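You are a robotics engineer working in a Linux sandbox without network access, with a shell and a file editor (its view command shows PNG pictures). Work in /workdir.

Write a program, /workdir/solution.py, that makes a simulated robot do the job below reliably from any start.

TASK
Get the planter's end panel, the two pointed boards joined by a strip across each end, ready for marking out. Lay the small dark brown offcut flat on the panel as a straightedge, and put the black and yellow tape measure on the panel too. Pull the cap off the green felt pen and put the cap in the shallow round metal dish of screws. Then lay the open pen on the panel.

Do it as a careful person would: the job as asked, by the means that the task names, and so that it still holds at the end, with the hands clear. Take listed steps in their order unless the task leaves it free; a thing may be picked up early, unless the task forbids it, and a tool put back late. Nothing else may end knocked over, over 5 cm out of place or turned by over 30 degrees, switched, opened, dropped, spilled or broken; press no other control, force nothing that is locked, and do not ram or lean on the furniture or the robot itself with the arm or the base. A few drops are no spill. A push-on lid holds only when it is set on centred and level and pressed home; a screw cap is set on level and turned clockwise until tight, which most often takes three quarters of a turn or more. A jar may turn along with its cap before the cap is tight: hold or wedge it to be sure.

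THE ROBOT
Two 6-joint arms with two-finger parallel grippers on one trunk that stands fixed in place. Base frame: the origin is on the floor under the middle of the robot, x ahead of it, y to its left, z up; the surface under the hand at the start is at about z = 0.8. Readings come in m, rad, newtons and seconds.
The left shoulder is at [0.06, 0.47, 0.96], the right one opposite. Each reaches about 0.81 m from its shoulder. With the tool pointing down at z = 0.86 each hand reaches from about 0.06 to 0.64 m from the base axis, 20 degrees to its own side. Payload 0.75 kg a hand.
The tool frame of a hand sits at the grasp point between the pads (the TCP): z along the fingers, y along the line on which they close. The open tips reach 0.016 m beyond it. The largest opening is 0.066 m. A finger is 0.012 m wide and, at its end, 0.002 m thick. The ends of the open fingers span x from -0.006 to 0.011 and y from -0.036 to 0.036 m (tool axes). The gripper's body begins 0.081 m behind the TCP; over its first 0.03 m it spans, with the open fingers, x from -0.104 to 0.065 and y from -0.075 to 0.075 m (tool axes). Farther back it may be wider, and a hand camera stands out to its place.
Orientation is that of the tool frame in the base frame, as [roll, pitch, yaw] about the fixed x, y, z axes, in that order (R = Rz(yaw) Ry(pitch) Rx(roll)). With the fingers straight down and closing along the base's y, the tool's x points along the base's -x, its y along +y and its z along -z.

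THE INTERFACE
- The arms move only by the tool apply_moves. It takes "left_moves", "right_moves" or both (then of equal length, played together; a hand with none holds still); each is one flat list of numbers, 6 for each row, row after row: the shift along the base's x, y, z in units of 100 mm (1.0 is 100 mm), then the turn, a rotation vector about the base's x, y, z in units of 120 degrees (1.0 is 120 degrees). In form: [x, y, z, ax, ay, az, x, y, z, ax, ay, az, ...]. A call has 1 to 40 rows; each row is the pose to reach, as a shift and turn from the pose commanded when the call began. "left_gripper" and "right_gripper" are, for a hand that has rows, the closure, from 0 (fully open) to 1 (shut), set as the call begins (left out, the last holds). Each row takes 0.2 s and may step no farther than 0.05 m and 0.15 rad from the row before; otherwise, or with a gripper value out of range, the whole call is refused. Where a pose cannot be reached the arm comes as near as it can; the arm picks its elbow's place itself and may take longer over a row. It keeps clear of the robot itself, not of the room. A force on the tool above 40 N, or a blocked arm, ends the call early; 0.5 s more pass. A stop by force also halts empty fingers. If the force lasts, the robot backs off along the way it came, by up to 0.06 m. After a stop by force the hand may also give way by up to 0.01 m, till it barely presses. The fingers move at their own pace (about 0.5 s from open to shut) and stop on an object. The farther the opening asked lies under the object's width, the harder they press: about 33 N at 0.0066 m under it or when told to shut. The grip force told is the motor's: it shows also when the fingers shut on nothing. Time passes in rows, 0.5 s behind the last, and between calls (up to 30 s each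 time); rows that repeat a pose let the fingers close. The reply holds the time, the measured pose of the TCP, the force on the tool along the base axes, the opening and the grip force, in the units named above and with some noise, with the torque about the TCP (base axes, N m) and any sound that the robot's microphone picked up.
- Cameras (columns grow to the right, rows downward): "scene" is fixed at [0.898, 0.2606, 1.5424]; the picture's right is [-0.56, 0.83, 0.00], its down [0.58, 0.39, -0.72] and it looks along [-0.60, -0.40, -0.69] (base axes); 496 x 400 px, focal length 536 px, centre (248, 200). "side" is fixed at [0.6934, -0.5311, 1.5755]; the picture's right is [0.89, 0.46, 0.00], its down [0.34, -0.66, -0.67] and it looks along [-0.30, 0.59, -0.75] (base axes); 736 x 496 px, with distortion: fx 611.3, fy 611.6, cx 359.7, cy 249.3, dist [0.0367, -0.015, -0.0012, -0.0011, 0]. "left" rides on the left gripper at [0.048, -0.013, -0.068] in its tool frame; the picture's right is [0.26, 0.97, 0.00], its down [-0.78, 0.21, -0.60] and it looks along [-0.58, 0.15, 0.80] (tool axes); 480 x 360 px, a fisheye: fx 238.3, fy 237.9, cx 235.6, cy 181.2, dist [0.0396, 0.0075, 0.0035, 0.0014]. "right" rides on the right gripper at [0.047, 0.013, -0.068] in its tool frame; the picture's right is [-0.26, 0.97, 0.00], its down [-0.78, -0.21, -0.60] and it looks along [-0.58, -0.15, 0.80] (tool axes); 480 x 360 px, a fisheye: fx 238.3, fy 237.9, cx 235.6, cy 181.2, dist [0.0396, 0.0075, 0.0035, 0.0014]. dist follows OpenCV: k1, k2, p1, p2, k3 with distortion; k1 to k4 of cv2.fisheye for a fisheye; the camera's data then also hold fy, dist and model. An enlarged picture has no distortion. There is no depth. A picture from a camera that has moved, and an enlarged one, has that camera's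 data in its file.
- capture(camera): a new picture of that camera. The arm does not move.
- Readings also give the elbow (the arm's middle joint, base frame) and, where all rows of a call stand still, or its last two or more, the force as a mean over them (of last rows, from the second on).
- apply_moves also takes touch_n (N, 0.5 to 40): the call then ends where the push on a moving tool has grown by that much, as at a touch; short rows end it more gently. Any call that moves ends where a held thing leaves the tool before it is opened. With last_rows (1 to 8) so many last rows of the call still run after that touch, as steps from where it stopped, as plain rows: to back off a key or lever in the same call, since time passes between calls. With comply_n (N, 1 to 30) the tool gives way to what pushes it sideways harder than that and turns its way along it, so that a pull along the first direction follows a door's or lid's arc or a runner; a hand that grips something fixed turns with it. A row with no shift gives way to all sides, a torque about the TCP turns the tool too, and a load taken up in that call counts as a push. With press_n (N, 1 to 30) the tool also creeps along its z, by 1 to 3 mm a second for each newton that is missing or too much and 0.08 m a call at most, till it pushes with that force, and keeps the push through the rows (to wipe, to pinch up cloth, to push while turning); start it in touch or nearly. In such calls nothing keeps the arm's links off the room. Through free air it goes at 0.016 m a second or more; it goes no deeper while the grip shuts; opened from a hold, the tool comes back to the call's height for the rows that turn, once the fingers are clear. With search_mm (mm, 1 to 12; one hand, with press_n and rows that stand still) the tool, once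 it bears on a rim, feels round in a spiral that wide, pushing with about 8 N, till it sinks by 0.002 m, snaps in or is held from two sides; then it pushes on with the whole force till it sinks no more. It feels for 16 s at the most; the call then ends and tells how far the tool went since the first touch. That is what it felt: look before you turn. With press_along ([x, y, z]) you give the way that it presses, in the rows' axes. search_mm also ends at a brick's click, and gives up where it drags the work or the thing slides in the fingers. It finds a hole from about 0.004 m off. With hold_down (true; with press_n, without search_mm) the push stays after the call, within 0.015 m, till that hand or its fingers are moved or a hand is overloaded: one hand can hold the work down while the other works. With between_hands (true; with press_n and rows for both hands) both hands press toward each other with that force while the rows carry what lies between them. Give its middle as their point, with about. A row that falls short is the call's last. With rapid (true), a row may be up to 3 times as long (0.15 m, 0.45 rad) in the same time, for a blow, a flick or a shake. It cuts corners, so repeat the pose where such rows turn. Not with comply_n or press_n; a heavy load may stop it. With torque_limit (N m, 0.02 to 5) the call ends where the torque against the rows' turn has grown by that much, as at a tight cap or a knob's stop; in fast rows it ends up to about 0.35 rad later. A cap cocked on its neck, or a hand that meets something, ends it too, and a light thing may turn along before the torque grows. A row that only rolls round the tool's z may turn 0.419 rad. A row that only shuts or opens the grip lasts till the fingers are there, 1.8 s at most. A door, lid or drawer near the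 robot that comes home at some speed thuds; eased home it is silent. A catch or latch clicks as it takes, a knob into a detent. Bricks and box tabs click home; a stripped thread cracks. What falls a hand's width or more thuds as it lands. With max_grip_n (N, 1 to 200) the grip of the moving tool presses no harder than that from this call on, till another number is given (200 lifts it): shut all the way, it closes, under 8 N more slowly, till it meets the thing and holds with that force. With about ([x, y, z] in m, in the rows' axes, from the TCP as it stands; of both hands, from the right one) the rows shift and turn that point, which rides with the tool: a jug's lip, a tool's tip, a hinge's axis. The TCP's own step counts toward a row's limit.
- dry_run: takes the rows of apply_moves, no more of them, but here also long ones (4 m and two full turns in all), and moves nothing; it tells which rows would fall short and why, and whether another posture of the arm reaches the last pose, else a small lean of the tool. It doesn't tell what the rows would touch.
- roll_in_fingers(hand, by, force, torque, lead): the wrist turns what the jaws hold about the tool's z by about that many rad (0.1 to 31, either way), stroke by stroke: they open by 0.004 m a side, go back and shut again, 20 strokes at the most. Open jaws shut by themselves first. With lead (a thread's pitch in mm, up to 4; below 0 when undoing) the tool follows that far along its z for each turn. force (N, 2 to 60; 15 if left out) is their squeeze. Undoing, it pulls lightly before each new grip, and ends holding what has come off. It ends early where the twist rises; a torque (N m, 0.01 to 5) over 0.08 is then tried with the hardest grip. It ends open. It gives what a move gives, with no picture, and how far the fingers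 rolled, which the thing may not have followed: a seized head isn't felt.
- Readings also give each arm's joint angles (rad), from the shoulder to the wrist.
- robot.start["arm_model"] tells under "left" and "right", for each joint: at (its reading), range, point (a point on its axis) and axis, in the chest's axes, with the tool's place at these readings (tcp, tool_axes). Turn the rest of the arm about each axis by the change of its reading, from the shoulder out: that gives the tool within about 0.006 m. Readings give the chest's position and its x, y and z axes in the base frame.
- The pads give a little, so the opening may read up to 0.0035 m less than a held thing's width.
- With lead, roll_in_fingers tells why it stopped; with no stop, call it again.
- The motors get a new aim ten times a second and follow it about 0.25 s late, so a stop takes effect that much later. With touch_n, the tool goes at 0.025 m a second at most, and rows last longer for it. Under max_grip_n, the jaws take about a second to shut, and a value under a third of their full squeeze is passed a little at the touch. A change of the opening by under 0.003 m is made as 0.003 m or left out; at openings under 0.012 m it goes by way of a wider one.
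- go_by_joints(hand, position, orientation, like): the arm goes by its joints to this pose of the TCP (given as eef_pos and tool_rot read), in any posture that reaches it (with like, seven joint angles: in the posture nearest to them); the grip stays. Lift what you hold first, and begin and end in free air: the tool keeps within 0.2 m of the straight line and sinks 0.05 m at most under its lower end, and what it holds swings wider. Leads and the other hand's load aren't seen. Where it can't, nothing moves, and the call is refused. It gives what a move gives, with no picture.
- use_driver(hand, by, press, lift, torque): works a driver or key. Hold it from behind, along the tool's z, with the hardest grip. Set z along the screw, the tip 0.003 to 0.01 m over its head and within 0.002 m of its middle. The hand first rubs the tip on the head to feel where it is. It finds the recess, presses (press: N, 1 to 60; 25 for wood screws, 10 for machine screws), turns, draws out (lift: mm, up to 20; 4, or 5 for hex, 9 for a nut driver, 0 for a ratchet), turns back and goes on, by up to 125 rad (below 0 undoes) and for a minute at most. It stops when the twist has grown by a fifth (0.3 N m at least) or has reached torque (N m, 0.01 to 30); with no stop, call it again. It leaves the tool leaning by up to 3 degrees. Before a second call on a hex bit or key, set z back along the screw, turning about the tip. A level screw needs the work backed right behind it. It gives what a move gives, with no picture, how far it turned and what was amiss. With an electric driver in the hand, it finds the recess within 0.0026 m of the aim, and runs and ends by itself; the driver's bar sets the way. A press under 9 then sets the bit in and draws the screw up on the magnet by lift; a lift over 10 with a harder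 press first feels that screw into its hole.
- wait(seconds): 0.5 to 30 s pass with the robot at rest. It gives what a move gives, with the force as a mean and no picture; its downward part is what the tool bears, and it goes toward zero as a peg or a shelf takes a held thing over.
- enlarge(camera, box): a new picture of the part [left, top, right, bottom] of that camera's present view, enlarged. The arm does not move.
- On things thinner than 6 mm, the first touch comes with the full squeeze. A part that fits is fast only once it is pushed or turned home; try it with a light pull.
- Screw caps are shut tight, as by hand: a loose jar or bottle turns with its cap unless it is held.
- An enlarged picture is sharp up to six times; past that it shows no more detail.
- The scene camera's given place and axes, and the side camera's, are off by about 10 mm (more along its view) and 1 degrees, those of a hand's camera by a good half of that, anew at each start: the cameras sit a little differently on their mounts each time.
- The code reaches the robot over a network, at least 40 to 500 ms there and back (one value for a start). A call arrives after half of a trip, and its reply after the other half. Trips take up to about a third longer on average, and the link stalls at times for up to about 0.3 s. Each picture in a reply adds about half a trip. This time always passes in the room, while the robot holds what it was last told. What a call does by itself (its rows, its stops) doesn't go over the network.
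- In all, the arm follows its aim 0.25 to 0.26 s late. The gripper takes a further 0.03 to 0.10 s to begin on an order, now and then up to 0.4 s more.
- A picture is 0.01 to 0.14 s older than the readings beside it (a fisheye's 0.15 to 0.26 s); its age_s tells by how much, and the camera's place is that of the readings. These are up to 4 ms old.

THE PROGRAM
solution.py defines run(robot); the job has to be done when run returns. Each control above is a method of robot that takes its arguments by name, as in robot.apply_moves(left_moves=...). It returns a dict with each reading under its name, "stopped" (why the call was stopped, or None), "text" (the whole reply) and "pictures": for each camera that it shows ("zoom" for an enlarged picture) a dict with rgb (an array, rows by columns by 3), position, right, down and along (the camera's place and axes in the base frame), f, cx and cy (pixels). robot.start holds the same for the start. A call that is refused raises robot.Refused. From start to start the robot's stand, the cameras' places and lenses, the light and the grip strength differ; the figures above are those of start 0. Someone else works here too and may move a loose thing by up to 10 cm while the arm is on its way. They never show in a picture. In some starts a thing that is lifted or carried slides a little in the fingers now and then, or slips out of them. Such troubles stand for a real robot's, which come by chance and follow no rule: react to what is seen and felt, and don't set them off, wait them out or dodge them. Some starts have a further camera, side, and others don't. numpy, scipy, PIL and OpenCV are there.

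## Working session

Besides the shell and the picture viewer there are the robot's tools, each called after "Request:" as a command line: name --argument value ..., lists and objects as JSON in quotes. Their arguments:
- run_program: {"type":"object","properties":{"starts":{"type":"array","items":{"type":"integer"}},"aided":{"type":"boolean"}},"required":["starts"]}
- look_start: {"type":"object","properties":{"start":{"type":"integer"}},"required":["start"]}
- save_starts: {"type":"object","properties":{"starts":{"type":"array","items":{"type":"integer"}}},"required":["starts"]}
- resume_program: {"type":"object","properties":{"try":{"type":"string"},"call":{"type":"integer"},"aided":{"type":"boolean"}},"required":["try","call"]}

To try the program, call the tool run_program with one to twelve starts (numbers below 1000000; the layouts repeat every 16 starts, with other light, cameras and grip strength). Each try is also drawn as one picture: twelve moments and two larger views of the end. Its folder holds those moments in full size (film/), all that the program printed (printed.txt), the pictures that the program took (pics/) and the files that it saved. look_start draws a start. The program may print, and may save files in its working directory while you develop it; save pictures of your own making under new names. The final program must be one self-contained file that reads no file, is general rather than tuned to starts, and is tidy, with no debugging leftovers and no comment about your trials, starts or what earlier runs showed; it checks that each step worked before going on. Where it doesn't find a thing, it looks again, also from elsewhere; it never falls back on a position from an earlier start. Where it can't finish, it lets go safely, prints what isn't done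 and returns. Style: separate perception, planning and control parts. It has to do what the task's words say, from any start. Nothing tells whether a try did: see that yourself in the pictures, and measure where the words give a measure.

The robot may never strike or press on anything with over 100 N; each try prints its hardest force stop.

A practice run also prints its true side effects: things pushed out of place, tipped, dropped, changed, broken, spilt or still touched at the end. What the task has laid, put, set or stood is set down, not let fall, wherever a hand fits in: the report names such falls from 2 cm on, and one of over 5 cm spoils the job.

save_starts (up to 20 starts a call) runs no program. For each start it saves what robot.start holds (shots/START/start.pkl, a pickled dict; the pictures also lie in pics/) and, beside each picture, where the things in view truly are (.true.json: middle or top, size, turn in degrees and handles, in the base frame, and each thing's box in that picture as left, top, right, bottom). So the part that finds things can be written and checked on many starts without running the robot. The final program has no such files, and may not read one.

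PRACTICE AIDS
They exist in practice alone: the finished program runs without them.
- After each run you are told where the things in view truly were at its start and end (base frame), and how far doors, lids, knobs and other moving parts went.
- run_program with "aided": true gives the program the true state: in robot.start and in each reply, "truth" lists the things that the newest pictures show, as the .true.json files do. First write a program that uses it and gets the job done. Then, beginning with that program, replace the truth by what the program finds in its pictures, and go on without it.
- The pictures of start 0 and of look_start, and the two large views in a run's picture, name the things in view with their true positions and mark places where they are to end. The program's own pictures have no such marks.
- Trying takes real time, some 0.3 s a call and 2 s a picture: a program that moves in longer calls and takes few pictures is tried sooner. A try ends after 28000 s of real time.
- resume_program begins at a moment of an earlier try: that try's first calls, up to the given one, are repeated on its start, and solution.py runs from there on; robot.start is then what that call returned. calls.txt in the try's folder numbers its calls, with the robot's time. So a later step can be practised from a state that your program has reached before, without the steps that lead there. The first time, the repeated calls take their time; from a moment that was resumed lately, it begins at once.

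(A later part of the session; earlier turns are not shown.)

```bash
cd /workdir; cat src/00* src/10* src/15* src/20* 2>/dev/null
```

```text
import copy
import itertools
import math
from contextlib import suppress
from dataclasses import dataclass, replace
from functools import cached_property, lru_cache

import cv2
import numpy as np
from scipy import ndimage
from scipy.spatial import ConvexHull, KDTree
from scipy.spatial.transform import Rotation

HANDS = ("left", "right")
SIDE = {"left": 1.0, "right": -1.0}
TOP = 0.8                                   # height of the work top
WORK = np.array([[0.18, -0.55], [0.86, 0.55]])   # corners of the part of the top that is searched
UP = np.array([0.0, 0.0, 1.0])


class Failure(Exception):
    """A step that could not be done."""


class Awkward(Failure):
    """A step for which there is no plan as things lie."""


# ======================================================================================
# Geometry
# ======================================================================================

def turn(vector):
    return cv2.Rodrigues(np.asarray(vector, float))[0]


def turn_of(matrix):
    return Rotation.from_matrix(matrix[:3, :3]).as_rotvec()


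def angle_between(first, second):
    return np.linalg.norm(turn_of(second[:3, :3] @ first[:3, :3].T))


def frame(position=(0, 0, 0), rotation=np.eye(3)):
    pose = np.eye(4)
    pose[:3, :3], pose[:3, 3] = rotation, position
    return pose


def level(x, y, z, yaw=0.0):
    return frame((x, y, z), turn(UP * yaw))


def inverse(pose):
    return frame(-pose[:3, :3].T @ pose[:3, 3], pose[:3, :3].T)


def carry(pose, points):
    return np.asarray(points) @ pose[:3, :3].T + pose[:3, 3]


def shifted(pose, shift):
    return frame(pose[:3, 3] + shift, pose[:3, :3])


def heading(vector):
    return np.arctan2(vector[1], vector[0])


def wrapped(angle):
    return (angle + np.pi) % (2 * np.pi) - np.pi


def unit(vector):
    return vector / np.linalg.norm(vector, axis=-1, keepdims=True)


def pointing(yaw=0.0, lean=0.0, roll=0.0):
    """Tool axes: fingers down, swung ahead by lean and sideways by roll, facing yaw (degrees)."""
    swing = Rotation.from_euler("ZXY", [yaw, roll, -lean], degrees=True).as_matrix()
    return swing @ np.diag([-1.0, 1.0, -1.0])


def corners(x, y, z):
    return np.array(list(itertools.product(x, y, z)), float)


class Arm:
    """Kinematics of one arm. `error` says how the real arm differs from its readings:
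    joint zeros, shift and turn of its base, shift and turn of its camera."""

    SPREAD = np.repeat([0.02, 0.07, 0.008, 0.004, 0.006, 0.008], 3)
    JOINTS = [0, 1, 3, 4, 5, 6]

    def __init__(self, start, hand):
        model = start["arm_model"][hand]
        chest = frame(start["chest position"], np.array(start["chest axes"]).T)
        self.hand = hand
        self.home = np.array(model["at"])[self.JOINTS]
        self.limits = np.array(model["range"])[self.JOINTS]
        self.points = carry(chest, np.array(model["point"])[self.JOINTS])
        self.axes = unit(np.array(model["axis"])[self.JOINTS] @ chest[:3, :3].T)
        self.tool = chest @ frame(model["tcp"], Rotation.from_matrix(np.array(model["tool_axes"]).T).as_matrix())
        self.shoulder = self.points[1]
        self.wrist = carry(inverse(self.tool), self.points[4])
        self.span = np.linalg.norm(np.diff(self.points[[1, 2, 4]], axis=0), axis=1).sum()
        self.camera = inverse(self.read_pose(start)) @ camera_pose(start["pictures"][hand])
        self.error = np.zeros(len(self.SPREAD))

    def read_pose(self, reply):
        axes = Rotation.from_euler("xyz", reply[self.hand + "_tool_rot"]).as_matrix()
        return frame(reply[self.hand + "_eef_pos"], axes)

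    def chain(self, joints):
        """The tool's pose as it is read at these joint angles, and each joint's point and axis."""
        pose, points, axes = np.eye(4), [], []
        for point, axis, angle in zip(self.points, self.axes, joints - self.home):
            points.append(carry(pose, point))
            axes.append(pose[:3, :3] @ axis)
            rotation = turn(axis * angle)
            pose = pose @ frame(point - rotation @ point, rotation)
        return pose @ self.tool, np.array(points), np.array(axes)

    def solve(self, target, joints):
        """Joint angles near the given ones at which the tool is read at target, or None."""
        for _ in range(40):
            pose, points, axes = self.chain(joints)
            miss = np.r_[target[:3, 3] - pose[:3, 3], turn_of(target[:3, :3] @ pose[:3, :3].T)]
            if np.abs(miss).max() < 2e-5:
                return joints
            jacobian = np.c_[np.cross(axes, pose[:3, 3] - points), axes].T
            step = np.linalg.solve(jacobian.T @ jacobian + 1e-6 * np.eye(6), jacobian.T @ miss)
            joints = joints + step * min(1.0, 0.4 / np.abs(step).max())
        return None

    def base(self, error):
        rotation = turn(error[9:12])
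        return frame(self.shoulder - rotation @ self.shoulder + error[6:9], rotation)

    def true_pose(self, joints, error=None):
        error = self.error if error is None else error
        return self.base(error) @ self.chain(joints + error[:6])[0]

    def true_camera(self, joints, error):
        mount = frame(self.camera[:3, 3] + error[12:15], turn(error[15:18]) @ self.camera[:3, :3])
        return self.true_pose(joints, error) @ mount

    def friction(self, joints):
        """For each joint, how far its aim must lead it to move it, and how far it sags under its aim."""
        pose, points, axes = self.chain(joints)
        lever = np.cross(carry(pose, [0, 0, -0.12]) - points[1], -UP) @ axes[1]
        return (np.radians([0.12, 0.28 + 1.2 * abs(lever), 0.4, 0.08, 0.15, 0.12]),
                np.radians([0, -4.2 * lever, 0, 0, 0, 0]))

    def within_reach(self, pose):
        wrist = carry(pose, self.wrist) - self.shoulder
        return shifted(pose, -unit(wrist) * max(np.linalg.norm(wrist) - (self.span - 0.01), 0))

    def joints_for(self, target, near=None):
        """Joint readings that bring the real tool to target, or None if it is out of reach."""
        wrist = carry(target, self.wrist) - self.shoulder
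        if np.linalg.norm(wrist) > self.span - 0.008:
            return None
        seed = near
        if near is None:
            twist = wrapped(heading(-target[:3, 0]) - heading(wrist))
            seed = np.array([heading(wrist) * self.axes[0, 2], 0.4, 1.3, 0.0, 1.2, twist * SIDE[self.hand]])
        joints = self.solve(inverse(self.base(self.error)) @ target, seed + self.error[:6])
        if joints is None:
            return None
        if near is None and joints[4] < 0:
            joints = joints * [1, 1, 1, 1, -1, 1] + [0, 0, 0, np.pi, 0, np.pi]
        joints = wrapped(joints - self.error[:6])
        inside = (joints > self.limits[:, 0] + 0.08) & (joints < self.limits[:, 1] - 0.08)
        return joints if inside.all() else None


# ======================================================================================
# Shapes of the things and of the hands
# ======================================================================================

def prism(outline, low, high):
    return np.array([(x, y, z) for z in (low, high) for x, y in outline], float)


def ring(radius, count=24):
    angles = 2 * np.pi * np.arange(count) / count
    return radius * np.c_[np.cos(angles), np.sin(angles)]


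def rod(*sections):
    """A round part along x, from its sections (x, radius)."""
    return np.array([(x, y, z) for x, radius in sections for y, z in ring(radius, 12)])


def filled(part, spacing):
    """Points along all lines between the corners of a convex part."""
    return np.concatenate([np.linspace(a, b, int(np.linalg.norm(b - a) / spacing) + 2)
                           for a, b in itertools.combinations(part, 2)])


@dataclass(frozen=True, eq=False)
class Shape:
    """A kind of thing as convex parts, with x along its length and z up."""
    colour: str
    parts: tuple
    width: float = 0.0          # between the fingers
    bite: float = 0.0           # how far below its middle the fingertips go
    spot: float = 0.0           # where along its length it is held
    ends_differ: bool = False

    @property
    def sharp(self):
        """Whether it is known by its edges rather than by the border of its colour."""
        return self.colour not in ("black", "green")

    @cached_property
    def points(self):
        return np.concatenate(self.parts)

    @cached_property
    def faces(self):
        return [ConvexHull(part).equations for part in self.parts]

    @cached_property
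    def rest(self):
        """Height of its origin over what it lies on."""
        return -self.points[:, 2].min()

    @cached_property
    def underside(self):
        low, high = self.points.min(axis=0), self.points.max(axis=0)
        return corners(*[np.linspace(low[k], high[k], int((high[k] - low[k]) / 0.008) + 2) for k in (0, 1)], low[2:])


@dataclass(frozen=True, eq=False)
class Thing:
    shape: Shape
    pose: np.ndarray
    clarity: float = 0.0        # how well the pictures bore it out when it was found

    @property
    def middle(self):
        return self.pose[:3, 3]

    @property
    def solids(self):
        return [carry(self.pose, part) for part in self.shape.parts]

    def moved(self, pose):
        return Thing(self.shape, pose @ self.pose)

    def hides(self, points, eye):
        """Which points lie in or behind one of its parts, seen from eye."""
        points, eye = carry(inverse(self.pose), points), carry(inverse(self.pose), eye)
        hidden = np.zeros(len(points), bool)
        for faces in self.shape.faces:
            rate = (eye - points) @ faces[:, :3].T + 1e-12
            crossing = -(points @ faces[:, :3].T + faces[:, 3] + 0.0005) / rate
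            hidden |= np.where(rate < 0, crossing, 0).max(axis=1).clip(0) < np.where(rate > 0, crossing, 1).min(axis=1)
        return hidden


def distance_between(first, second):
    """How far the corners of two things of one kind are apart."""
    return KDTree(np.concatenate(first.solids)).query(np.concatenate(second.solids))[0].max()


BOARD = 0.019                                        # height of the panel's boards
BAY = np.array([[-0.142, -0.090], [0.062, 0.089]])   # the boards between the two strips, in the panel's axes
DISH_RADIUS, DISH_HEIGHT, DISH_FLOOR, DISH_FLOOR_RADIUS = 0.045, 0.015, 0.004, 0.036
SCREWS_TOP = 0.0125
CAP_AT = -0.0525                                     # the cap's middle on the capped pen
JOINT_AT, BARREL_AT = -0.034, 0.006

PANEL = Shape("pale wood", (
    prism([(-0.183, -0.090), (0.148, -0.090), (0.188, -0.042), (0.148, 0.009), (-0.183, 0.009)], 0, BOARD),
    prism([(-0.183, 0.012), (0.142, 0.012), (0.178, 0.049), (0.142, 0.089), (-0.183, 0.089)], 0, BOARD),
    corners((-0.185, -0.142), (-0.056, 0.089), (BOARD, 0.037)),
    corners((0.062, 0.105), (-0.062, 0.088), (BOARD, 0.037))), ends_differ=True)
DISH = Shape("metal", (np.r_[prism(ring(0.039), 0, 0.002), prism(ring(DISH_RADIUS), 0.014, DISH_HEIGHT)],))
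OFFCUT = Shape("dark wood", (corners((-0.051, 0.051), (-0.025, 0.025), (-0.0105, 0.0105)),), 0.050, 0.0065)
TAPE_CASE = prism([(-0.034, -0.018), (-0.026, -0.027), (0.031, -0.027), (0.0325, 0.011), (0.018, 0.025),
                   (-0.026, 0.026), (-0.034, 0.019)], -0.016, 0.016)
TAPES = (Shape("black", (TAPE_CASE[:, [0, 2, 1]],), 0.034, 0.008, ends_differ=True),      # standing, and on either side
         *(Shape("black", (TAPE_CASE * [1, side, 1],), 0.054, 0.011, ends_differ=True) for side in (1, -1)))
CAP = Shape("green", (rod((-0.0185, 0.0045), (-0.016, 0.0052), (0.0185, 0.0052)),), 0.010, 0.007, -0.003)
BARREL = Shape("green", (rod((-0.060, 0.001), (-0.041, 0.0043), (0.065, 0.0043)),), 0.008, 0.006, 0.0, True)
PEN = Shape("green", (CAP.points + [CAP_AT, 0, 0], rod((JOINT_AT, 0.0043), (0.071, 0.0043))),
            CAP.width, CAP.bite, CAP_AT + CAP.spot, True)

SHAPES = {"panel": (PANEL,), "dish": (DISH,), "offcut": (OFFCUT,), "tape": TAPES,
          "pen": (PEN, BARREL), "cap": (CAP,), "open pen": (BARREL,)}
BASES = ("panel", "dish")

WIDEST = 0.066


def hand_parts(opening):
    """A hand as convex parts in its tool frame: both fingers, rail, front plate, camera and wrist."""
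    finger = np.r_[corners((-0.002, 0.010), (0, 0.002), (0.0137,)), corners((-0.028, 0.028), (0, 0.033), (-0.06,))]
    finger += [0, max(opening, 0) / 2, 0]
    return [finger, finger * [1, -1, 1], corners((-0.036, 0.034), (-0.077, 0.077), (-0.108, -0.06)),
            np.r_[corners((-0.095, -0.03), (-0.025, 0.025), (-0.087,)),
                  corners((-0.112,), (-0.025, 0.025), (-0.118,)), corners((-0.06, -0.03), (-0.025, 0.025), (-0.155,))],
            corners((0.03, 0.065), (-0.026, 0.026), (-0.1, -0.072)),
            corners((-0.035, 0.035), (-0.035, 0.035), (-0.2, -0.108))]


@lru_cache(maxsize=None)
def hand_points(opening):
    parts = hand_parts(opening)
    return np.concatenate([filled(part, 0.004) for part in parts[:2]] + [filled(part, 0.02) for part in parts[2:]])


def robot_parts(arm, joints, opening):
    """An arm and its hand as convex parts in the base frame; the fingers come first."""
    block = corners(*[(-0.055, 0.055)] * 3)
    links = arm.chain(joints + arm.error[:6])[1][[0, 1, 2, 4]]
    return ([carry(arm.true_pose(joints), part) for part in hand_parts(opening)]
            + [np.r_[a + block, b + block] for a, b in zip(links, links[1:])])


# ======================================================================================
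# Perception: pictures and calibration
# ======================================================================================

def camera_pose(picture):
    axes = np.array([picture["right"], picture["down"], picture["along"]], float).T
    return frame(picture["position"], Rotation.from_matrix(axes).as_matrix())


def blur(image, sigma):
    return cv2.GaussianBlur(image.astype(np.float32), (0, 0), sigma)


def grown(mask, radius):
    disc = cv2.getStructuringElement(cv2.MORPH_ELLIPSE, (2 * radius + 1,) * 2)
    return cv2.dilate(mask.astype(np.uint8), disc) > 0


def sample(image, pixels, outside=0.0):
    """Values of an image at pixel places of any shape."""
    flat = pixels.reshape(-1, 2).astype(np.float32)
    count = len(flat)
    flat = np.pad(flat, ((0, -count % 512), (0, 0))).reshape(-1, 512, 2)
    values = cv2.remap(image, flat, None, cv2.INTER_LINEAR, borderValue=(outside,) * 4)
    return values.reshape(-1, *image.shape[2:])[:count].reshape(*pixels.shape[:-1], *image.shape[2:])


class Grid:
    """Square cells over a part of the top; rows run along x, columns along y."""

    def __init__(self, low, high, cell):
        self.low, self.cell = np.array(low[:2], float), cell
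        self.shape = tuple(np.round((np.array(high[:2]) - self.low) / cell).astype(int))

    def place(self, index, z):
        xy = self.low + (np.asarray(index) + 0.5) * self.cell
        return np.concatenate([xy, np.broadcast_to(z, xy.shape[:-1])[..., None]], axis=-1)

    def index(self, points):
        return (np.asarray(points)[..., :2] - self.low) / self.cell - 0.5

    def points(self, z):
        return self.place(np.moveaxis(np.indices(self.shape), 0, -1), z)


class View:
    """One picture with its lens and the best known pose of its camera."""

    def __init__(self, camera, picture, joints=None):
        self.camera, self.joints = camera, joints
        self.rgb = np.ascontiguousarray(picture["rgb"], np.uint8)
        self.told = self.pose = camera_pose(picture)
        self.focal = np.array([picture["f"], picture.get("fy", picture["f"])], float)
        self.centre = np.array([picture["cx"], picture["cy"]], float) - 0.5
        self.fisheye = picture.get("model") == "fisheye"
        self.distortion = np.array(picture.get("dist", np.zeros(5)), float)
        self.white = np.zeros(3)            # the bare top's tones in this camera
        self.robot, self.loads = {}, []     # the robot's parts, and what it held, when the picture was taken

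    @property
    def eye(self):
        return self.pose[:3, 3]

    def project(self, points):
        x, y, z = np.moveaxis((np.asarray(points) - self.eye) @ self.pose[:3, :3], -1, 0)
        k = self.distortion
        if self.fisheye:
            radius = np.hypot(x, y) + 1e-12
            angle = np.arctan2(radius, z)
            s = angle * angle
            scale = angle * (1 + s * (k[0] + s * (k[1] + s * (k[2] + s * k[3])))) / radius
            x, y = x * scale, y * scale
        else:
            x, y = x / np.maximum(z, 1e-3), y / np.maximum(z, 1e-3)
            s = np.minimum(x * x + y * y, 1.5)
            scale = 1 + s * (k[0] + s * (k[1] + s * k[4]))
            x, y = (x * scale + 2 * k[2] * x * y + k[3] * (s + 2 * x * x),
                    y * scale + 2 * k[3] * x * y + k[2] * (s + 2 * y * y))
        return np.stack([x, y], axis=-1) * self.focal + self.centre

    def shows(self, pixels, margin=2):
        size = np.array(self.rgb.shape[1::-1]) - 1
        return ((pixels > margin) & (pixels < size - margin)).all(axis=-1)

    def grain(self, points):
        """Size of a pixel at these points, in metres across the line of sight."""
        return np.linalg.norm(points - self.eye, axis=-1) / self.focal[0]

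    def tones(self):
        """Lightness, warmth and greenness of each pixel, against those of the bare top."""
        mix = np.array([[1 / 3, 1 / 3, 1 / 3], [1, 0, -1], [-0.5, 1, -0.5]])
        return (np.log(blur(self.rgb, 0.7) + 8) @ mix.T - self.white).astype(np.float32)

    @cached_property
    def clear(self):
        """The pixels that the robot and its loads leave free."""
        covered = np.zeros(self.rgb.shape[:2], np.uint8)
        solids = [part for hand, parts in self.robot.items() for part in (parts[:2] if hand == self.camera else parts)]
        for solid in solids + self.loads:
            points = filled(solid, 0.03) if len(solid) < 20 else solid
            points = points[(points - self.eye) @ self.pose[:3, 2] > 0.005]
            points = (points[:, None] + corners(*[(-0.002, 0.002)] * 3)).reshape(-1, 3)
            if len(points):
                cv2.fillConvexPoly(covered, cv2.convexHull(self.project(points).clip(-9999, 9999).astype(np.int32)), 1)
        return np.pad(~grown(covered, 3)[3:-3, 3:-3], 3).astype(np.float32)

    def unloaded(self):
        """The same view, for looking at what the hands hold."""
        view = copy.copy(self)
        view.loads = []
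        vars(view).pop("clear", None)
        return view

    def sees(self, points):
        return (sample(self.clear, self.project(points)) > 0.5) & ((points - self.eye) @ self.pose[:3, 2] > 0.01)


def onto_top(pose, rays):
    rays = rays @ pose[:3, :3].T
    return pose[:2, 3] + rays[:, :2] * ((TOP - pose[2, 3]) / rays[:, 2:])


class Rig:
    """Calibrates arms and cameras together by making the top's texture agree in all pictures."""

    GRID = Grid(WORK[0], WORK[1], 0.0016)
    PATCH = 11
    FIXED_SPREAD = np.repeat([0.01, 0.01], 3)

    def __init__(self, start):
        self.arms = {hand: Arm(start, hand) for hand in HANDS}
        self.fixed = {name: np.zeros(6) for name in ("scene", "side") if name in start["pictures"]}
        self.white = {camera: np.zeros(3) for camera in (*self.arms, *self.fixed)}
        self.views, self.ties = [], {}

    def view(self, camera, picture, joints=None):
        if camera in self.arms:
            arm = self.arms[camera]
            joints = arm.solve(camera_pose(picture) @ inverse(arm.camera), joints)
        view = View(camera, picture, joints)
        view.pose, view.white = self.pose_of(view, self.errors()), self.white[camera]
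        return view

    def errors(self):
        return {**{hand: arm.error for hand, arm in self.arms.items()}, **self.fixed}

    def pose_of(self, view, errors):
        error = errors[view.camera]
        if view.camera in self.arms:
            return self.arms[view.camera].true_camera(view.joints, error)
        return frame(view.told[:3, 3] + error[:3], turn(error[3:]) @ view.told[:3, :3])

    def texture(self, view):
        """The bare top's fine pattern as this view shows it from above, and where it shows it."""
        points = self.GRID.points(TOP)
        pixels = view.project(points)
        grain = view.grain(points)
        slant = np.linalg.norm(points - view.eye, axis=-1) / (view.eye[2] - TOP)
        image = np.log(view.rgb + np.float32(8))
        image = np.where((grain < 0.0008)[..., None], sample(blur(image, 1.2), pixels), sample(image, pixels))
        grey = image.mean(axis=-1)
        bare = view.shows(pixels) & (grain * slant < 0.005) & (grey > np.log(60))
        if not bare.any():
            return np.zeros_like(grey), bare
        tint = np.diff(image, axis=-1)
        tint = np.abs(tint - np.median(tint[bare], axis=0))
        bare &= (tint[..., 0] < 0.07) & (tint[..., 1] < 0.12) & (grey > np.median(grey[bare]) - 0.75)
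        bare = ~grown(~grown(bare, 1), 3)

        def mean(values, sigma):
            return blur(values * bare, sigma) / (blur(bare, sigma) + 1e-4)

        pattern = mean(grey, 1.0) - mean(grey, 4.5)
        return bare * pattern / np.sqrt(mean(pattern ** 2, 8.0) + 0.008 ** 2), bare

    def match(self, first, second, reach):
        """Places on the top that look alike in two textures, at most `reach` metres apart."""
        (pattern, bare), (other, other_bare) = first, second
        half, span = self.PATCH, int(reach / self.GRID.cell) + 1
        size = 2 * half + 1
        cover = cv2.blur(bare.astype(np.float32), (size, size), borderType=cv2.BORDER_CONSTANT)
        usable = (cover > 0.75) & (cv2.blur(other_bare.astype(np.float32), (size + span,) * 2) > 0.5)
        cells = np.argwhere(usable[half:-half:8, half:-half:8]) * 8 + half
        other = np.pad(other, span)
        pairs = []
        for i, j in cells[::len(cells) // 150 + 1]:
            window = other[i - half:i + half + 2 * span + 1, j - half:j + half + 2 * span + 1]
            score = cv2.matchTemplate(window, pattern[i - half:i + half + 1, j - half:j + half + 1], cv2.TM_CCORR)
            a, b = np.unravel_index(score.argmax(), score.shape)
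            if score[a, b] > 0.35 * size ** 2 and 0 < min(a, b) and max(a, b) < 2 * span:
                before, after = score[[a - 1, a], [b, b - 1]], score[[a + 1, a], [b, b + 1]]
                fine = 0.5 * (before - after) / (before + after - 2 * score[a, b] - 1e-6)
                pairs.append([(i, j), (i + a - span + fine[0], j + b - span + fine[1])])
        if len(pairs) < 12:
            return None
        pairs = self.GRID.place(np.array(pairs, float), TOP)
        _, agree = cv2.findHomography(pairs[:, 0, :2], pairs[:, 1, :2], cv2.RANSAC, 0.0015, maxIters=3000)
        pairs = pairs[agree[:, 0] > 0] if agree is not None else pairs[:0]
        return pairs[::len(pairs) // 60 + 1] if len(pairs) >= 12 else None

    def tie(self, pairs, reach):
        """Finds common places for these pairs of views and keeps them as rays of both cameras."""
        textures = {view: self.texture(view) for view in {view for pair in pairs for view in pair}}
        found = 0
        for pair in pairs:
            places = self.match(textures[pair[0]], textures[pair[1]], reach)
            self.ties.pop(pair, None)
            if places is not None:
                self.ties[pair] = [carry(inverse(view.pose), places[:, k]) for k, view in enumerate(pair)]
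                found += 1
        return found

    def adjust(self):
        """Least squares over all ties; returns their median miss in metres."""
        known = self.errors()
        cuts = np.cumsum([len(error) for error in known.values()])[:-1]
        spread = np.concatenate([Arm.SPREAD if name in self.arms else self.FIXED_SPREAD for name in known])

        def misses(scaled):
            errors = dict(zip(known, np.split(scaled * spread, cuts)))
            poses = {view: self.pose_of(view, errors) for view in self.views}
            return np.concatenate([onto_top(poses[a], rays[0]) - onto_top(poses[b], rays[1])
                                   for (a, b), rays in self.ties.items()])

        scaled = np.concatenate(list(known.values())) / spread
        for _ in range(8):
            miss = misses(scaled)
            length = np.linalg.norm(miss, axis=1)
            weight = 1 / np.sqrt(0.0015 ** 2 + 3 * length ** 2)[:, None]
            slopes = np.array([((misses(scaled + nudge) - miss) * weight).ravel() / 1e-3
                               for nudge in 1e-3 * np.eye(len(scaled))])
            step = np.linalg.solve(slopes @ slopes.T + np.eye(len(scaled)), slopes @ (miss * weight).ravel() + scaled)
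            scaled -= step
            if np.abs(step).max() < 0.02:
                break
        for error, value in zip(known.values(), np.split(scaled * spread, cuts)):
            error[:] = value
        for view in self.views:
            view.pose = self.pose_of(view, known)
        return np.median(np.linalg.norm(misses(scaled), axis=1))

    def add(self, view, reach):
        """Takes a view into the calibration; tells whether it could be tied to an earlier one."""
        fixed = [other for other in self.views if other.camera in self.fixed]
        moving = [other for other in self.views if other.camera in self.arms]
        moving.sort(key=lambda other: np.linalg.norm(other.eye - view.eye))
        self.views.append(view)
        tied = self.tie([(view, other) for other in fixed + moving[:2]], reach)
        if tied:
            self.adjust()
        return tied > 0

    def polish(self):
        """Matches all views again from their corrected poses."""
        self.tie([(b, a) for a, b in itertools.combinations(self.views, 2)], 0.006)
        return self.adjust() if self.ties else np.inf

    def balance(self):
        """Notes how the bare top looks in each camera."""
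        for camera, white in self.white.items():
            tones = [sample(view.tones(), view.project(self.GRID.points(TOP)[self.texture(view)[1]]))
                     for view in self.views if view.camera == camera and self.texture(view)[1].any()]
            if tones:
                white += np.median(np.concatenate(tones), axis=0)
```

```bash
cd /workdir; cat src/25* src/30*
```

```text
# ======================================================================================
# Perception: what is known of the top
# ======================================================================================

class Terrain:
    """The height of everything on the top, with each solid widened by a margin."""

    GRID = Grid(WORK[0] - 0.15, WORK[1] + 0.15, 0.001)

    def __init__(self, solids, margin=0.0):
        self.map = np.full(self.GRID.shape, TOP, np.float32)
        for solid in sorted(solids, key=lambda solid: solid[:, 2].max()):
            outline = (solid[:, None, :2] + ring(margin, 12)).reshape(-1, 2)
            cells = np.round(self.GRID.index(outline)[:, ::-1]).astype(np.int32)
            cv2.fillConvexPoly(self.map, cv2.convexHull(cells), float(solid[:, 2].max()))

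    def height(self, points):
        cells = np.clip(np.round(self.GRID.index(points)).astype(int), 0, np.array(self.GRID.shape) - 1)
        return self.map[cells[..., 0], cells[..., 1]]

    def gap(self, points):
        """How far the lowest of these points is over what lies under it."""
        return float((points[:, 2] - self.height(points)).min())


class Scene:
    """The things of the job, the screws in the dish and other clutter."""

    def __init__(self):
        self.things, self.clutter = {}, []
        self.screws = np.zeros((0, 3))      # from the middle of the dish
        self.ground = []                    # outlines of things that have stood on the top

    def solids(self, without=None):
        solids = list(self.clutter)
        for name, thing in self.things.items():
            if name == "dish":
                inner, outer = ring(DISH_RADIUS - 0.003), ring(DISH_RADIUS)
                parts = [prism(np.r_[inner[[k - 1, k]], outer[[k - 1, k]]], 0, DISH_HEIGHT) for k in range(len(outer))]
                parts.append(prism(inner, 0, SCREWS_TOP))
                solids += [thing.middle + part for part in parts]
            elif name != without:
                solids += thing.solids
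        return solids

    def floor(self, name):
        """What a thing may be lying on: the top, the panel and the bottom of the dish."""
        solids = []
        if name not in BASES and "panel" in self.things:
            solids += self.things["panel"].solids
        if name not in BASES and "dish" in self.things:
            solids.append(self.things["dish"].middle + prism(ring(DISH_RADIUS), 0, DISH_FLOOR))
        return Terrain(solids, 0.002)

    def in_place(self, name):
        """Whether the cap is in the dish, or another thing lies flat on the panel's boards."""
        thing = self.things[name]
        if name == "cap":
            offset = thing.middle - self.things["dish"].middle
            return np.hypot(*offset[:2]) < DISH_FLOOR_RADIUS and offset[2] < DISH_HEIGHT + CAP.width
        pose = inverse(self.things["panel"].pose) @ thing.pose
        outline = carry(pose, thing.shape.points)[:, :2]
        return ((outline > BAY[0] - 0.006).all() and (outline < BAY[1] + 0.006).all()
                and abs(pose[2, 3] - thing.shape.rest - BOARD) < 0.006)


# ======================================================================================
# Perception: finding things
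# ======================================================================================

def ramp(values, low, high):
    return np.clip((values - low) / (high - low), 0, 1)


@lru_cache(maxsize=40)
def likeness(view, colour):
    """How much each pixel looks like a material, from 0 to 1."""
    light, warm, green = np.moveaxis(view.tones(), -1, 0)
    if colour == "green":
        return ramp(green - 0.5 * warm, 0.05, 0.4)
    if colour == "black":
        return np.maximum(ramp(light, -0.4, -0.9) * ramp(warm, 0.22, 0.1), ramp(np.minimum(green, warm / 2), 0.12, 0.25))
    if colour == "pale wood":
        return ramp(warm, 0.03, 0.11)
    if colour == "dark wood":
        return ramp(warm, 0.08, 0.2) * ramp(light, -0.05, -0.3) * ramp(blur(green - 0.1 * warm, 1.2), 0.0, -0.025)
    return 0.8 * ramp(blur(np.abs(warm + 0.05) + np.abs(green), 1.5), 0.3, 0.15)


@lru_cache(maxsize=40)
def contrasts(view):
    return view.tones() / np.float32([0.12, 0.06, 0.03])


def from_above(views, points, paint):
    """The mean over the views of what paint(view, pixels) makes of a grid of points, as layers."""
    total, weights = 0.0, 0.01
    for view in views:
        weight = view.sees(points) * ramp(unit(view.eye - points)[..., 2], 0.35, 0.9) ** 2
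        weight = (weight / (1 + view.grain(points) / 0.001))[..., None]
        total, weights = total + weight * np.dstack(paint(view, view.project(points))), weights + weight
    return np.moveaxis(total / weights, -1, 0).astype(np.float32)


def stencil(thing, cell):
    """What a thing at the origin looks like from above: its colour against a band round it, and its edges."""
    half = int(np.linalg.norm(thing.shape.points[:, :2], axis=1).max() / cell) + 12
    inside, edges = np.zeros((2 * half + 1,) * 2, np.uint8), np.zeros((2 * half + 1,) * 2, complex)
    for solid in thing.solids:
        cv2.fillConvexPoly(inside, cv2.convexHull(np.round(solid[:, 1::-1] / cell + half).astype(np.int32)), 1)
    rim = 2 if thing.shape.colour == "green" else int(0.01 / cell)
    band = grown(inside, 2 * rim) & ~grown(inside, rim)
    points, normals = edges_of(thing, 10 * UP)
    np.add.at(edges, tuple(np.round(points[:, :2].T / cell + half).astype(int)), (normals @ [1, 1j, 0]) ** 2 / len(points))
    return inside / inside.sum() - band / band.sum(), edges.real, edges.imag


def guesses(shape, views, floor, area):
    """Poses of a shape lying on the floor, where its colour and its edges fit the pictures best."""
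    def paint(view, pixels):
        down, across = np.gradient(blur(sample(contrasts(view), pixels), 0.8), axis=(0, 1))
        edges = ((down + 1j * across) ** 2).sum(axis=-1)
        edges *= (1.5 if shape.sharp else 0.3) / (np.abs(edges) + 0.1)
        return sample(likeness(view, shape.colour), pixels), edges.real, edges.imag

    grid = Grid(*area, 0.004 if shape is PANEL else 0.002)
    rise = shape.parts[0][:, 2].max() * shape.sharp + shape.rest
    points = grid.points(0.0)
    layers = from_above(views, points + UP * (floor.height(points) + rise)[..., None], paint)
    yaws = np.radians([0] if shape is DISH else np.arange(0, 360, 3) if shape is PANEL else np.arange(0, 180, 5))
    scores = np.array([sum(cv2.filter2D(layer, -1, kernel, borderType=cv2.BORDER_REPLICATE)
                           for layer, kernel in zip(layers, stencil(Thing(shape, level(0, 0, 0, yaw)), grid.cell)))
                       for yaw in yaws])
    best, yaw = scores.max(axis=0), yaws[scores.argmax(axis=0)]
    cells = np.argwhere((best == ndimage.maximum_filter(best, 11)) & (best > max(0.08, 0.4 * best.max())))
    for cell in cells[np.argsort(-best[tuple(cells.T)])[:4]]:
        pose = level(*grid.place(cell, shape.rest), yaw[tuple(cell)])
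        for height in np.unique(floor.height(carry(pose, shape.underside))):
            yield Thing(shape, shifted(pose, UP * height))


def edges_of(thing, eye):
    """Points on a thing's outline and upper edges as seen from eye, and the way out across the edge at each."""
    points, normals = [], []
    spacing = 0.008 if thing.shape is PANEL else 0.0025
    for part, solid in zip(thing.shape.parts, thing.solids):
        sight = unit(solid.mean(axis=0) - eye)
        flat = (solid - eye) @ np.linalg.svd(sight[None])[2][1:].T / ((solid - eye) @ sight)[:, None]
        groups = [np.arange(len(part))]
        if thing.shape.sharp:
            groups.append(np.flatnonzero(part[:, 2] == part[:, 2].max()))
        for group in groups:
            loop = solid[group[cv2.convexHull(flat[group].astype(np.float32), returnPoints=False)[:, 0]]]
            sides = np.roll(loop, -1, axis=0) - loop
            across = np.cross(unit(loop - eye), sides)
            lengths = np.linalg.norm(across, axis=1) + 1e-9
            across *= np.sign((across * (loop - loop.mean(axis=0))).sum()) / lengths[:, None]
            ends = np.cumsum(lengths)
            along = np.arange(spacing / 2, ends[-1], spacing)
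            side = np.searchsorted(ends, along)
            points.append(loop[side] + sides[side] * (1 - (ends[side] - along) / lengths[side])[:, None])
            normals.append(across[side])
    points, normals = np.concatenate(points), np.concatenate(normals)
    shown = ~thing.hides(points, eye) if len(thing.shape.parts) > 1 else slice(None)
    return points[shown], normals[shown]


def measure(thing, view, reach):
    """For the edge points that a view shows: their places and normals, how far out the picture has the edge,
    how clearly it has it, and the uncertainty of that distance."""
    points, normals = edges_of(thing, view.eye)
    share = view.sees(points)
    points, normals, grain = points[share], normals[share], view.grain(points[share])
    if len(points) < 8:
        return None
    ticks = np.maximum(reach / 8, 0.6 * grain)[:, None] * np.arange(-15, 16)
    pixels = view.project(points[:, None] + ticks[..., None] * normals[:, None])
    values = sample(contrasts(view) if thing.shape.sharp else likeness(view, thing.shape.colour), pixels)
    step = (values[:, :-4] + values[:, 1:-3] - values[:, 3:-1] - values[:, 4:]) / 2
    step = np.linalg.norm(step, axis=-1) if thing.shape.sharp else 5 * np.maximum(step, 0)
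    step *= ndimage.minimum_filter1d(sample(view.clear, pixels), 5)[:, 2:-2]
    peak = (step[:, 1:-1] >= step[:, :-2]) & (step[:, 1:-1] > step[:, 2:])
    ticks, strength = ticks[:, 3:-3], (step / (step + 1))[:, 1:-1] * peak
    rows, best = np.arange(len(points)), (strength ** 2 * np.exp(-0.5 * (np.arange(-12, 13) / 8) ** 2)).argmax(axis=1)
    before, top, after = (step[rows, best + k] for k in range(3))
    fine = np.clip(0.5 * (after - before) / (2 * top - before - after + 1e-6), -0.5, 0.5)
    offsets = ticks[rows, best] + fine * (ticks[:, 1] - ticks[:, 0])
    return points, normals, offsets, strength[rows, best], np.hypot(0.0006, 0.8 * grain)


def best_views(thing, views, count=6):
    def worth(view):
        points = edges_of(thing, view.eye)[0]
        return (view.sees(points) * unit(view.eye - points)[:, 2] / (0.0005 + view.grain(points))).mean()

    return sorted(views, key=worth, reverse=True)[:count]


SURE = 0.3                  # the support from which a thing counts as seen
RESTING = np.array([0.02, 0.02, 1e-5, 1e-5, 1e-5, 0.3])     # how far a fit may shift and turn a thing, in its own axes
LOOSE = np.array([0.02, 0.02, 0.005, 0.1, 0.1, 0.3])
HELD = np.array([0.01, 0.003, 0.01, 0.02, 0.2, 0.04])


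def fit(thing, views, freedom, reach=0.008):
    """Moves a thing until its edges lie on those in the pictures."""
    first = thing.pose
    if thing.shape is DISH:
        freedom = np.r_[freedom[:5], 1e-5]
    for reach in np.geomspace(reach, 0.002, 7):
        found = [edges for edges in (measure(thing, view, reach) for view in views) if edges]
        if not found:
            break
        points, normals, offsets, strength, doubt = (np.concatenate(column) for column in zip(*found))
        slopes = np.c_[normals @ thing.pose[:3, :3], np.cross(points - thing.middle, normals) @ thing.pose[:3, :3]]
        slopes *= freedom
        gone = inverse(first) @ thing.pose
        gone, change = np.r_[gone[:3, 3], turn_of(gone)] / freedom, np.zeros(6)
        for scale in (1.0, 0.5, 0.25, 0.25):
            spread = doubt ** 2 + (scale * reach) ** 2
            weights = ramp(strength, 0.35, 0.7) / (1 + (offsets - slopes @ change) ** 2 / spread) ** 2
            weights /= spread + 9 * doubt ** 2
            change = np.linalg.solve(slopes.T * weights @ slopes + np.eye(6), slopes.T * weights @ offsets - gone)
        change *= freedom
        thing = replace(thing, pose=thing.pose @ frame(change[:3], turn(change[3:])))
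    return thing


def colour_of(thing, view, points, normals, doubt):
    """How far a view shows the thing's colour inside these edge points and, for a rod, no farther than its ends."""
    looks = likeness(view, thing.shape.colour)
    if thing.shape.colour != "green":
        return sample(looks, view.project(0.7 * points + 0.3 * points.mean(axis=0))).mean()
    axis = thing.pose[:3, 0]
    outward = normals @ axis / np.linalg.norm(np.cross(unit(points - view.eye), axis), axis=1)
    beyond = sample(looks, view.project(points + (0.002 + 3 * doubt[:, None]) * normals))
    ends = [(way * outward > 0.8) & (way * (points - thing.middle) @ axis > 0.7 * thing.shape.points[:, 0].max())
            for way in (1, -1)]
    spill = max(beyond[end].mean() if end.any() else 0 for end in ends)
    return sample(looks, view.project(points - 0.003 * normals)).mean() * (1 - spill)


def support(thing, views):
    """How well the pictures bear a thing out, from 0 to 1, and how many whole views of it they amount to."""
    scores, shares, endwise = [], [], []
    for view in views:
        found = measure(thing, view, 0.002)
        if found is not None:
            points, normals, offsets, strength, doubt = found
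            match = ramp(strength, 0.4, 0.6) * np.exp(-0.5 * (offsets / (1.5 * doubt)) ** 2)
            scores.append(match * colour_of(thing, view, points, normals, doubt))
            shares.append(len(points) / len(edges_of(thing, view.eye)[0]))
            endwise.append(np.abs(normals @ thing.pose[:3, 0]) > np.abs(normals @ thing.pose[:3, 1]))
    if not scores:
        return 0.0, 0.0
    scores, endwise = np.concatenate(scores), np.concatenate(endwise)
    groups = [group for group in (endwise, ~endwise) if group.sum() > 10 and thing.shape.colour != "green"]
    return min([scores.mean()] + [1.2 * scores[group].mean() for group in groups]), sum(shares)


def both_ways(thing):
    """A thing and, if its ends differ, the same turned end for end."""
    return [thing] + [replace(thing, pose=thing.pose @ level(0, 0, 0, np.pi))] * thing.shape.ends_differ


def cap_first(pen, views):
    """The pen, turned end for end if the dark joint between cap and barrel shows on its other half."""
    joints = np.zeros(2)
    for view in views:
        across = unit(np.cross(view.eye - pen.middle, pen.pose[:3, 0]))
        axes = np.array([pen.pose[:3, 0], across, np.cross(pen.pose[:3, 0], across)])
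        strip = corners(JOINT_AT + np.linspace(-0.007, 0.007, 29), (-0.002, 0, 0.002), (0.004,))
        points = pen.middle + np.array([strip, strip * [-1, 1, 1]]) @ axes
        if view.sees(points).all():
            light = sample(contrasts(view), view.project(points))[..., 0].reshape(2, -1, 3).mean(axis=2)
            joints += (np.minimum(light[:, :-12], light[:, 12:]) - light[:, 6:-6]).max(axis=1).clip(0)
    return both_ways(pen)[int(joints[1] > joints[0] + 0.5)]


def find(name, views, scene, near=None):
    """The thing of that name as the pictures show it, within reach of `near` or anywhere; or None."""
    floor, found = scene.floor(name), []
    for shape in SHAPES[name]:
        radius = 0.15 + np.abs(shape.points).max()
        area = WORK if near is None else np.clip([near[:2] - radius, near[:2] + radius], *WORK)
        for guess in guesses(shape, views, floor, area):
            chosen = best_views(guess, views)
            for thing in both_ways(guess):
                flat = fit(thing, chosen, RESTING)
                found.append((support(flat, chosen)[0], flat))
                if name not in BASES:
                    loose = fit(flat, chosen, LOOSE)
                    found.append((0.85 * support(loose, chosen)[0], loose))
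    score, thing = max(found, key=lambda option: option[0], default=(0, None))
    if score < SURE:
        return None
    return replace(cap_first(thing, views) if thing.shape is PEN else thing, clarity=score)


def confirm(known, views, closely):
    """A thing fitted anew, or None if it is not there. Unless it is looked for closely, it may be out of sight."""
    views = [view for view in views if unit(view.eye - known.middle)[2] > 0.4 or closely]
    thing = fit(known, views, RESTING)
    score, shown = support(thing, views)
    if shown < 0.6 and not closely:
        return known
    if score < np.clip(0.7 * known.clarity, SURE, 0.45):
        return None
    return cap_first(thing, views) if thing.shape is PEN else thing


def confirm_held(held, tool, views):
    """Where the pictures show a thing that may have slid or swung between the fingers, in the tool's axes; or None."""
    views, found = [view.unloaded() for view in views], []
    for swing, slide in itertools.product((0, -0.2, 0.2, -0.4, 0.4), (0, -0.015, 0.015)):
        guess = Thing(held.shape, tool @ frame(rotation=turn([0, swing, 0])) @ held.pose @ level(slide, 0, 0))
        thing = fit(guess, views, HELD)
        score, shown = support(thing, views)
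        found.append((score * min(shown, 1) - 0.1 * abs(swing) - 3 * abs(slide), thing))
    score, thing = max(found, key=lambda option: option[0])
    return thing.moved(inverse(tool)) if score > 1.5 * SURE else None


def find_screws(views, dish):
    """Places on the bottom of the dish, from its middle, where the pictures are busiest."""
    def paint(view, pixels):
        light = sample(contrasts(view), pixels)[..., 0]
        return [blur(np.abs(light - blur(light, 3.0)), 1.0)]

    points = Grid(dish.middle - 0.05, dish.middle + 0.05, 0.001).points(TOP + DISH_FLOOR + 0.002)
    inside = np.linalg.norm((points - dish.middle)[..., :2], axis=-1) < DISH_FLOOR_RADIUS - 0.005
    busy = from_above(views, points, paint)[0][inside]
    return points[inside][busy > np.percentile(busy, 70)] - dish.middle


def find_clutter(views, scene):
    """Solids round all else that stands on the top: places in the air through which hardly a view shows the top."""
    grid, tones = Grid(*WORK, 0.005), [view.tones() for view in views]
    standing, solids = Terrain(scene.solids(), 0.02).height(grid.points(TOP)) < TOP + 0.001, []
    for height in TOP + np.arange(0.02, 0.16, 0.02):
        points = grid.points(height)
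        seen = np.array([view.sees(points) & (unit(view.eye - points)[..., 2] > 0.15) for view in views])
        light, warm, _ = np.moveaxis([sample(tone, view.project(points)) for view, tone in zip(views, tones)], -1, 0)
        count, tinted = seen.sum(axis=0), seen & (warm > 0.2)
        covered = (tinted | seen & (light < -0.6)).sum(axis=0)
        standing &= (count >= 3) & (covered >= 0.75 * count) & (tinted.sum(axis=0) >= 0.4 * count)
        labels, _ = ndimage.label(ndimage.binary_opening(standing, np.ones((4, 4))))
        standing = grown(labels > 0, 3)
        for label in np.unique(labels)[1:]:
            cells = np.argwhere(grown(labels == label, 1))
            solids.append(grid.place(cells[ConvexHull(cells).vertices], height + 0.02))
    return solids
```

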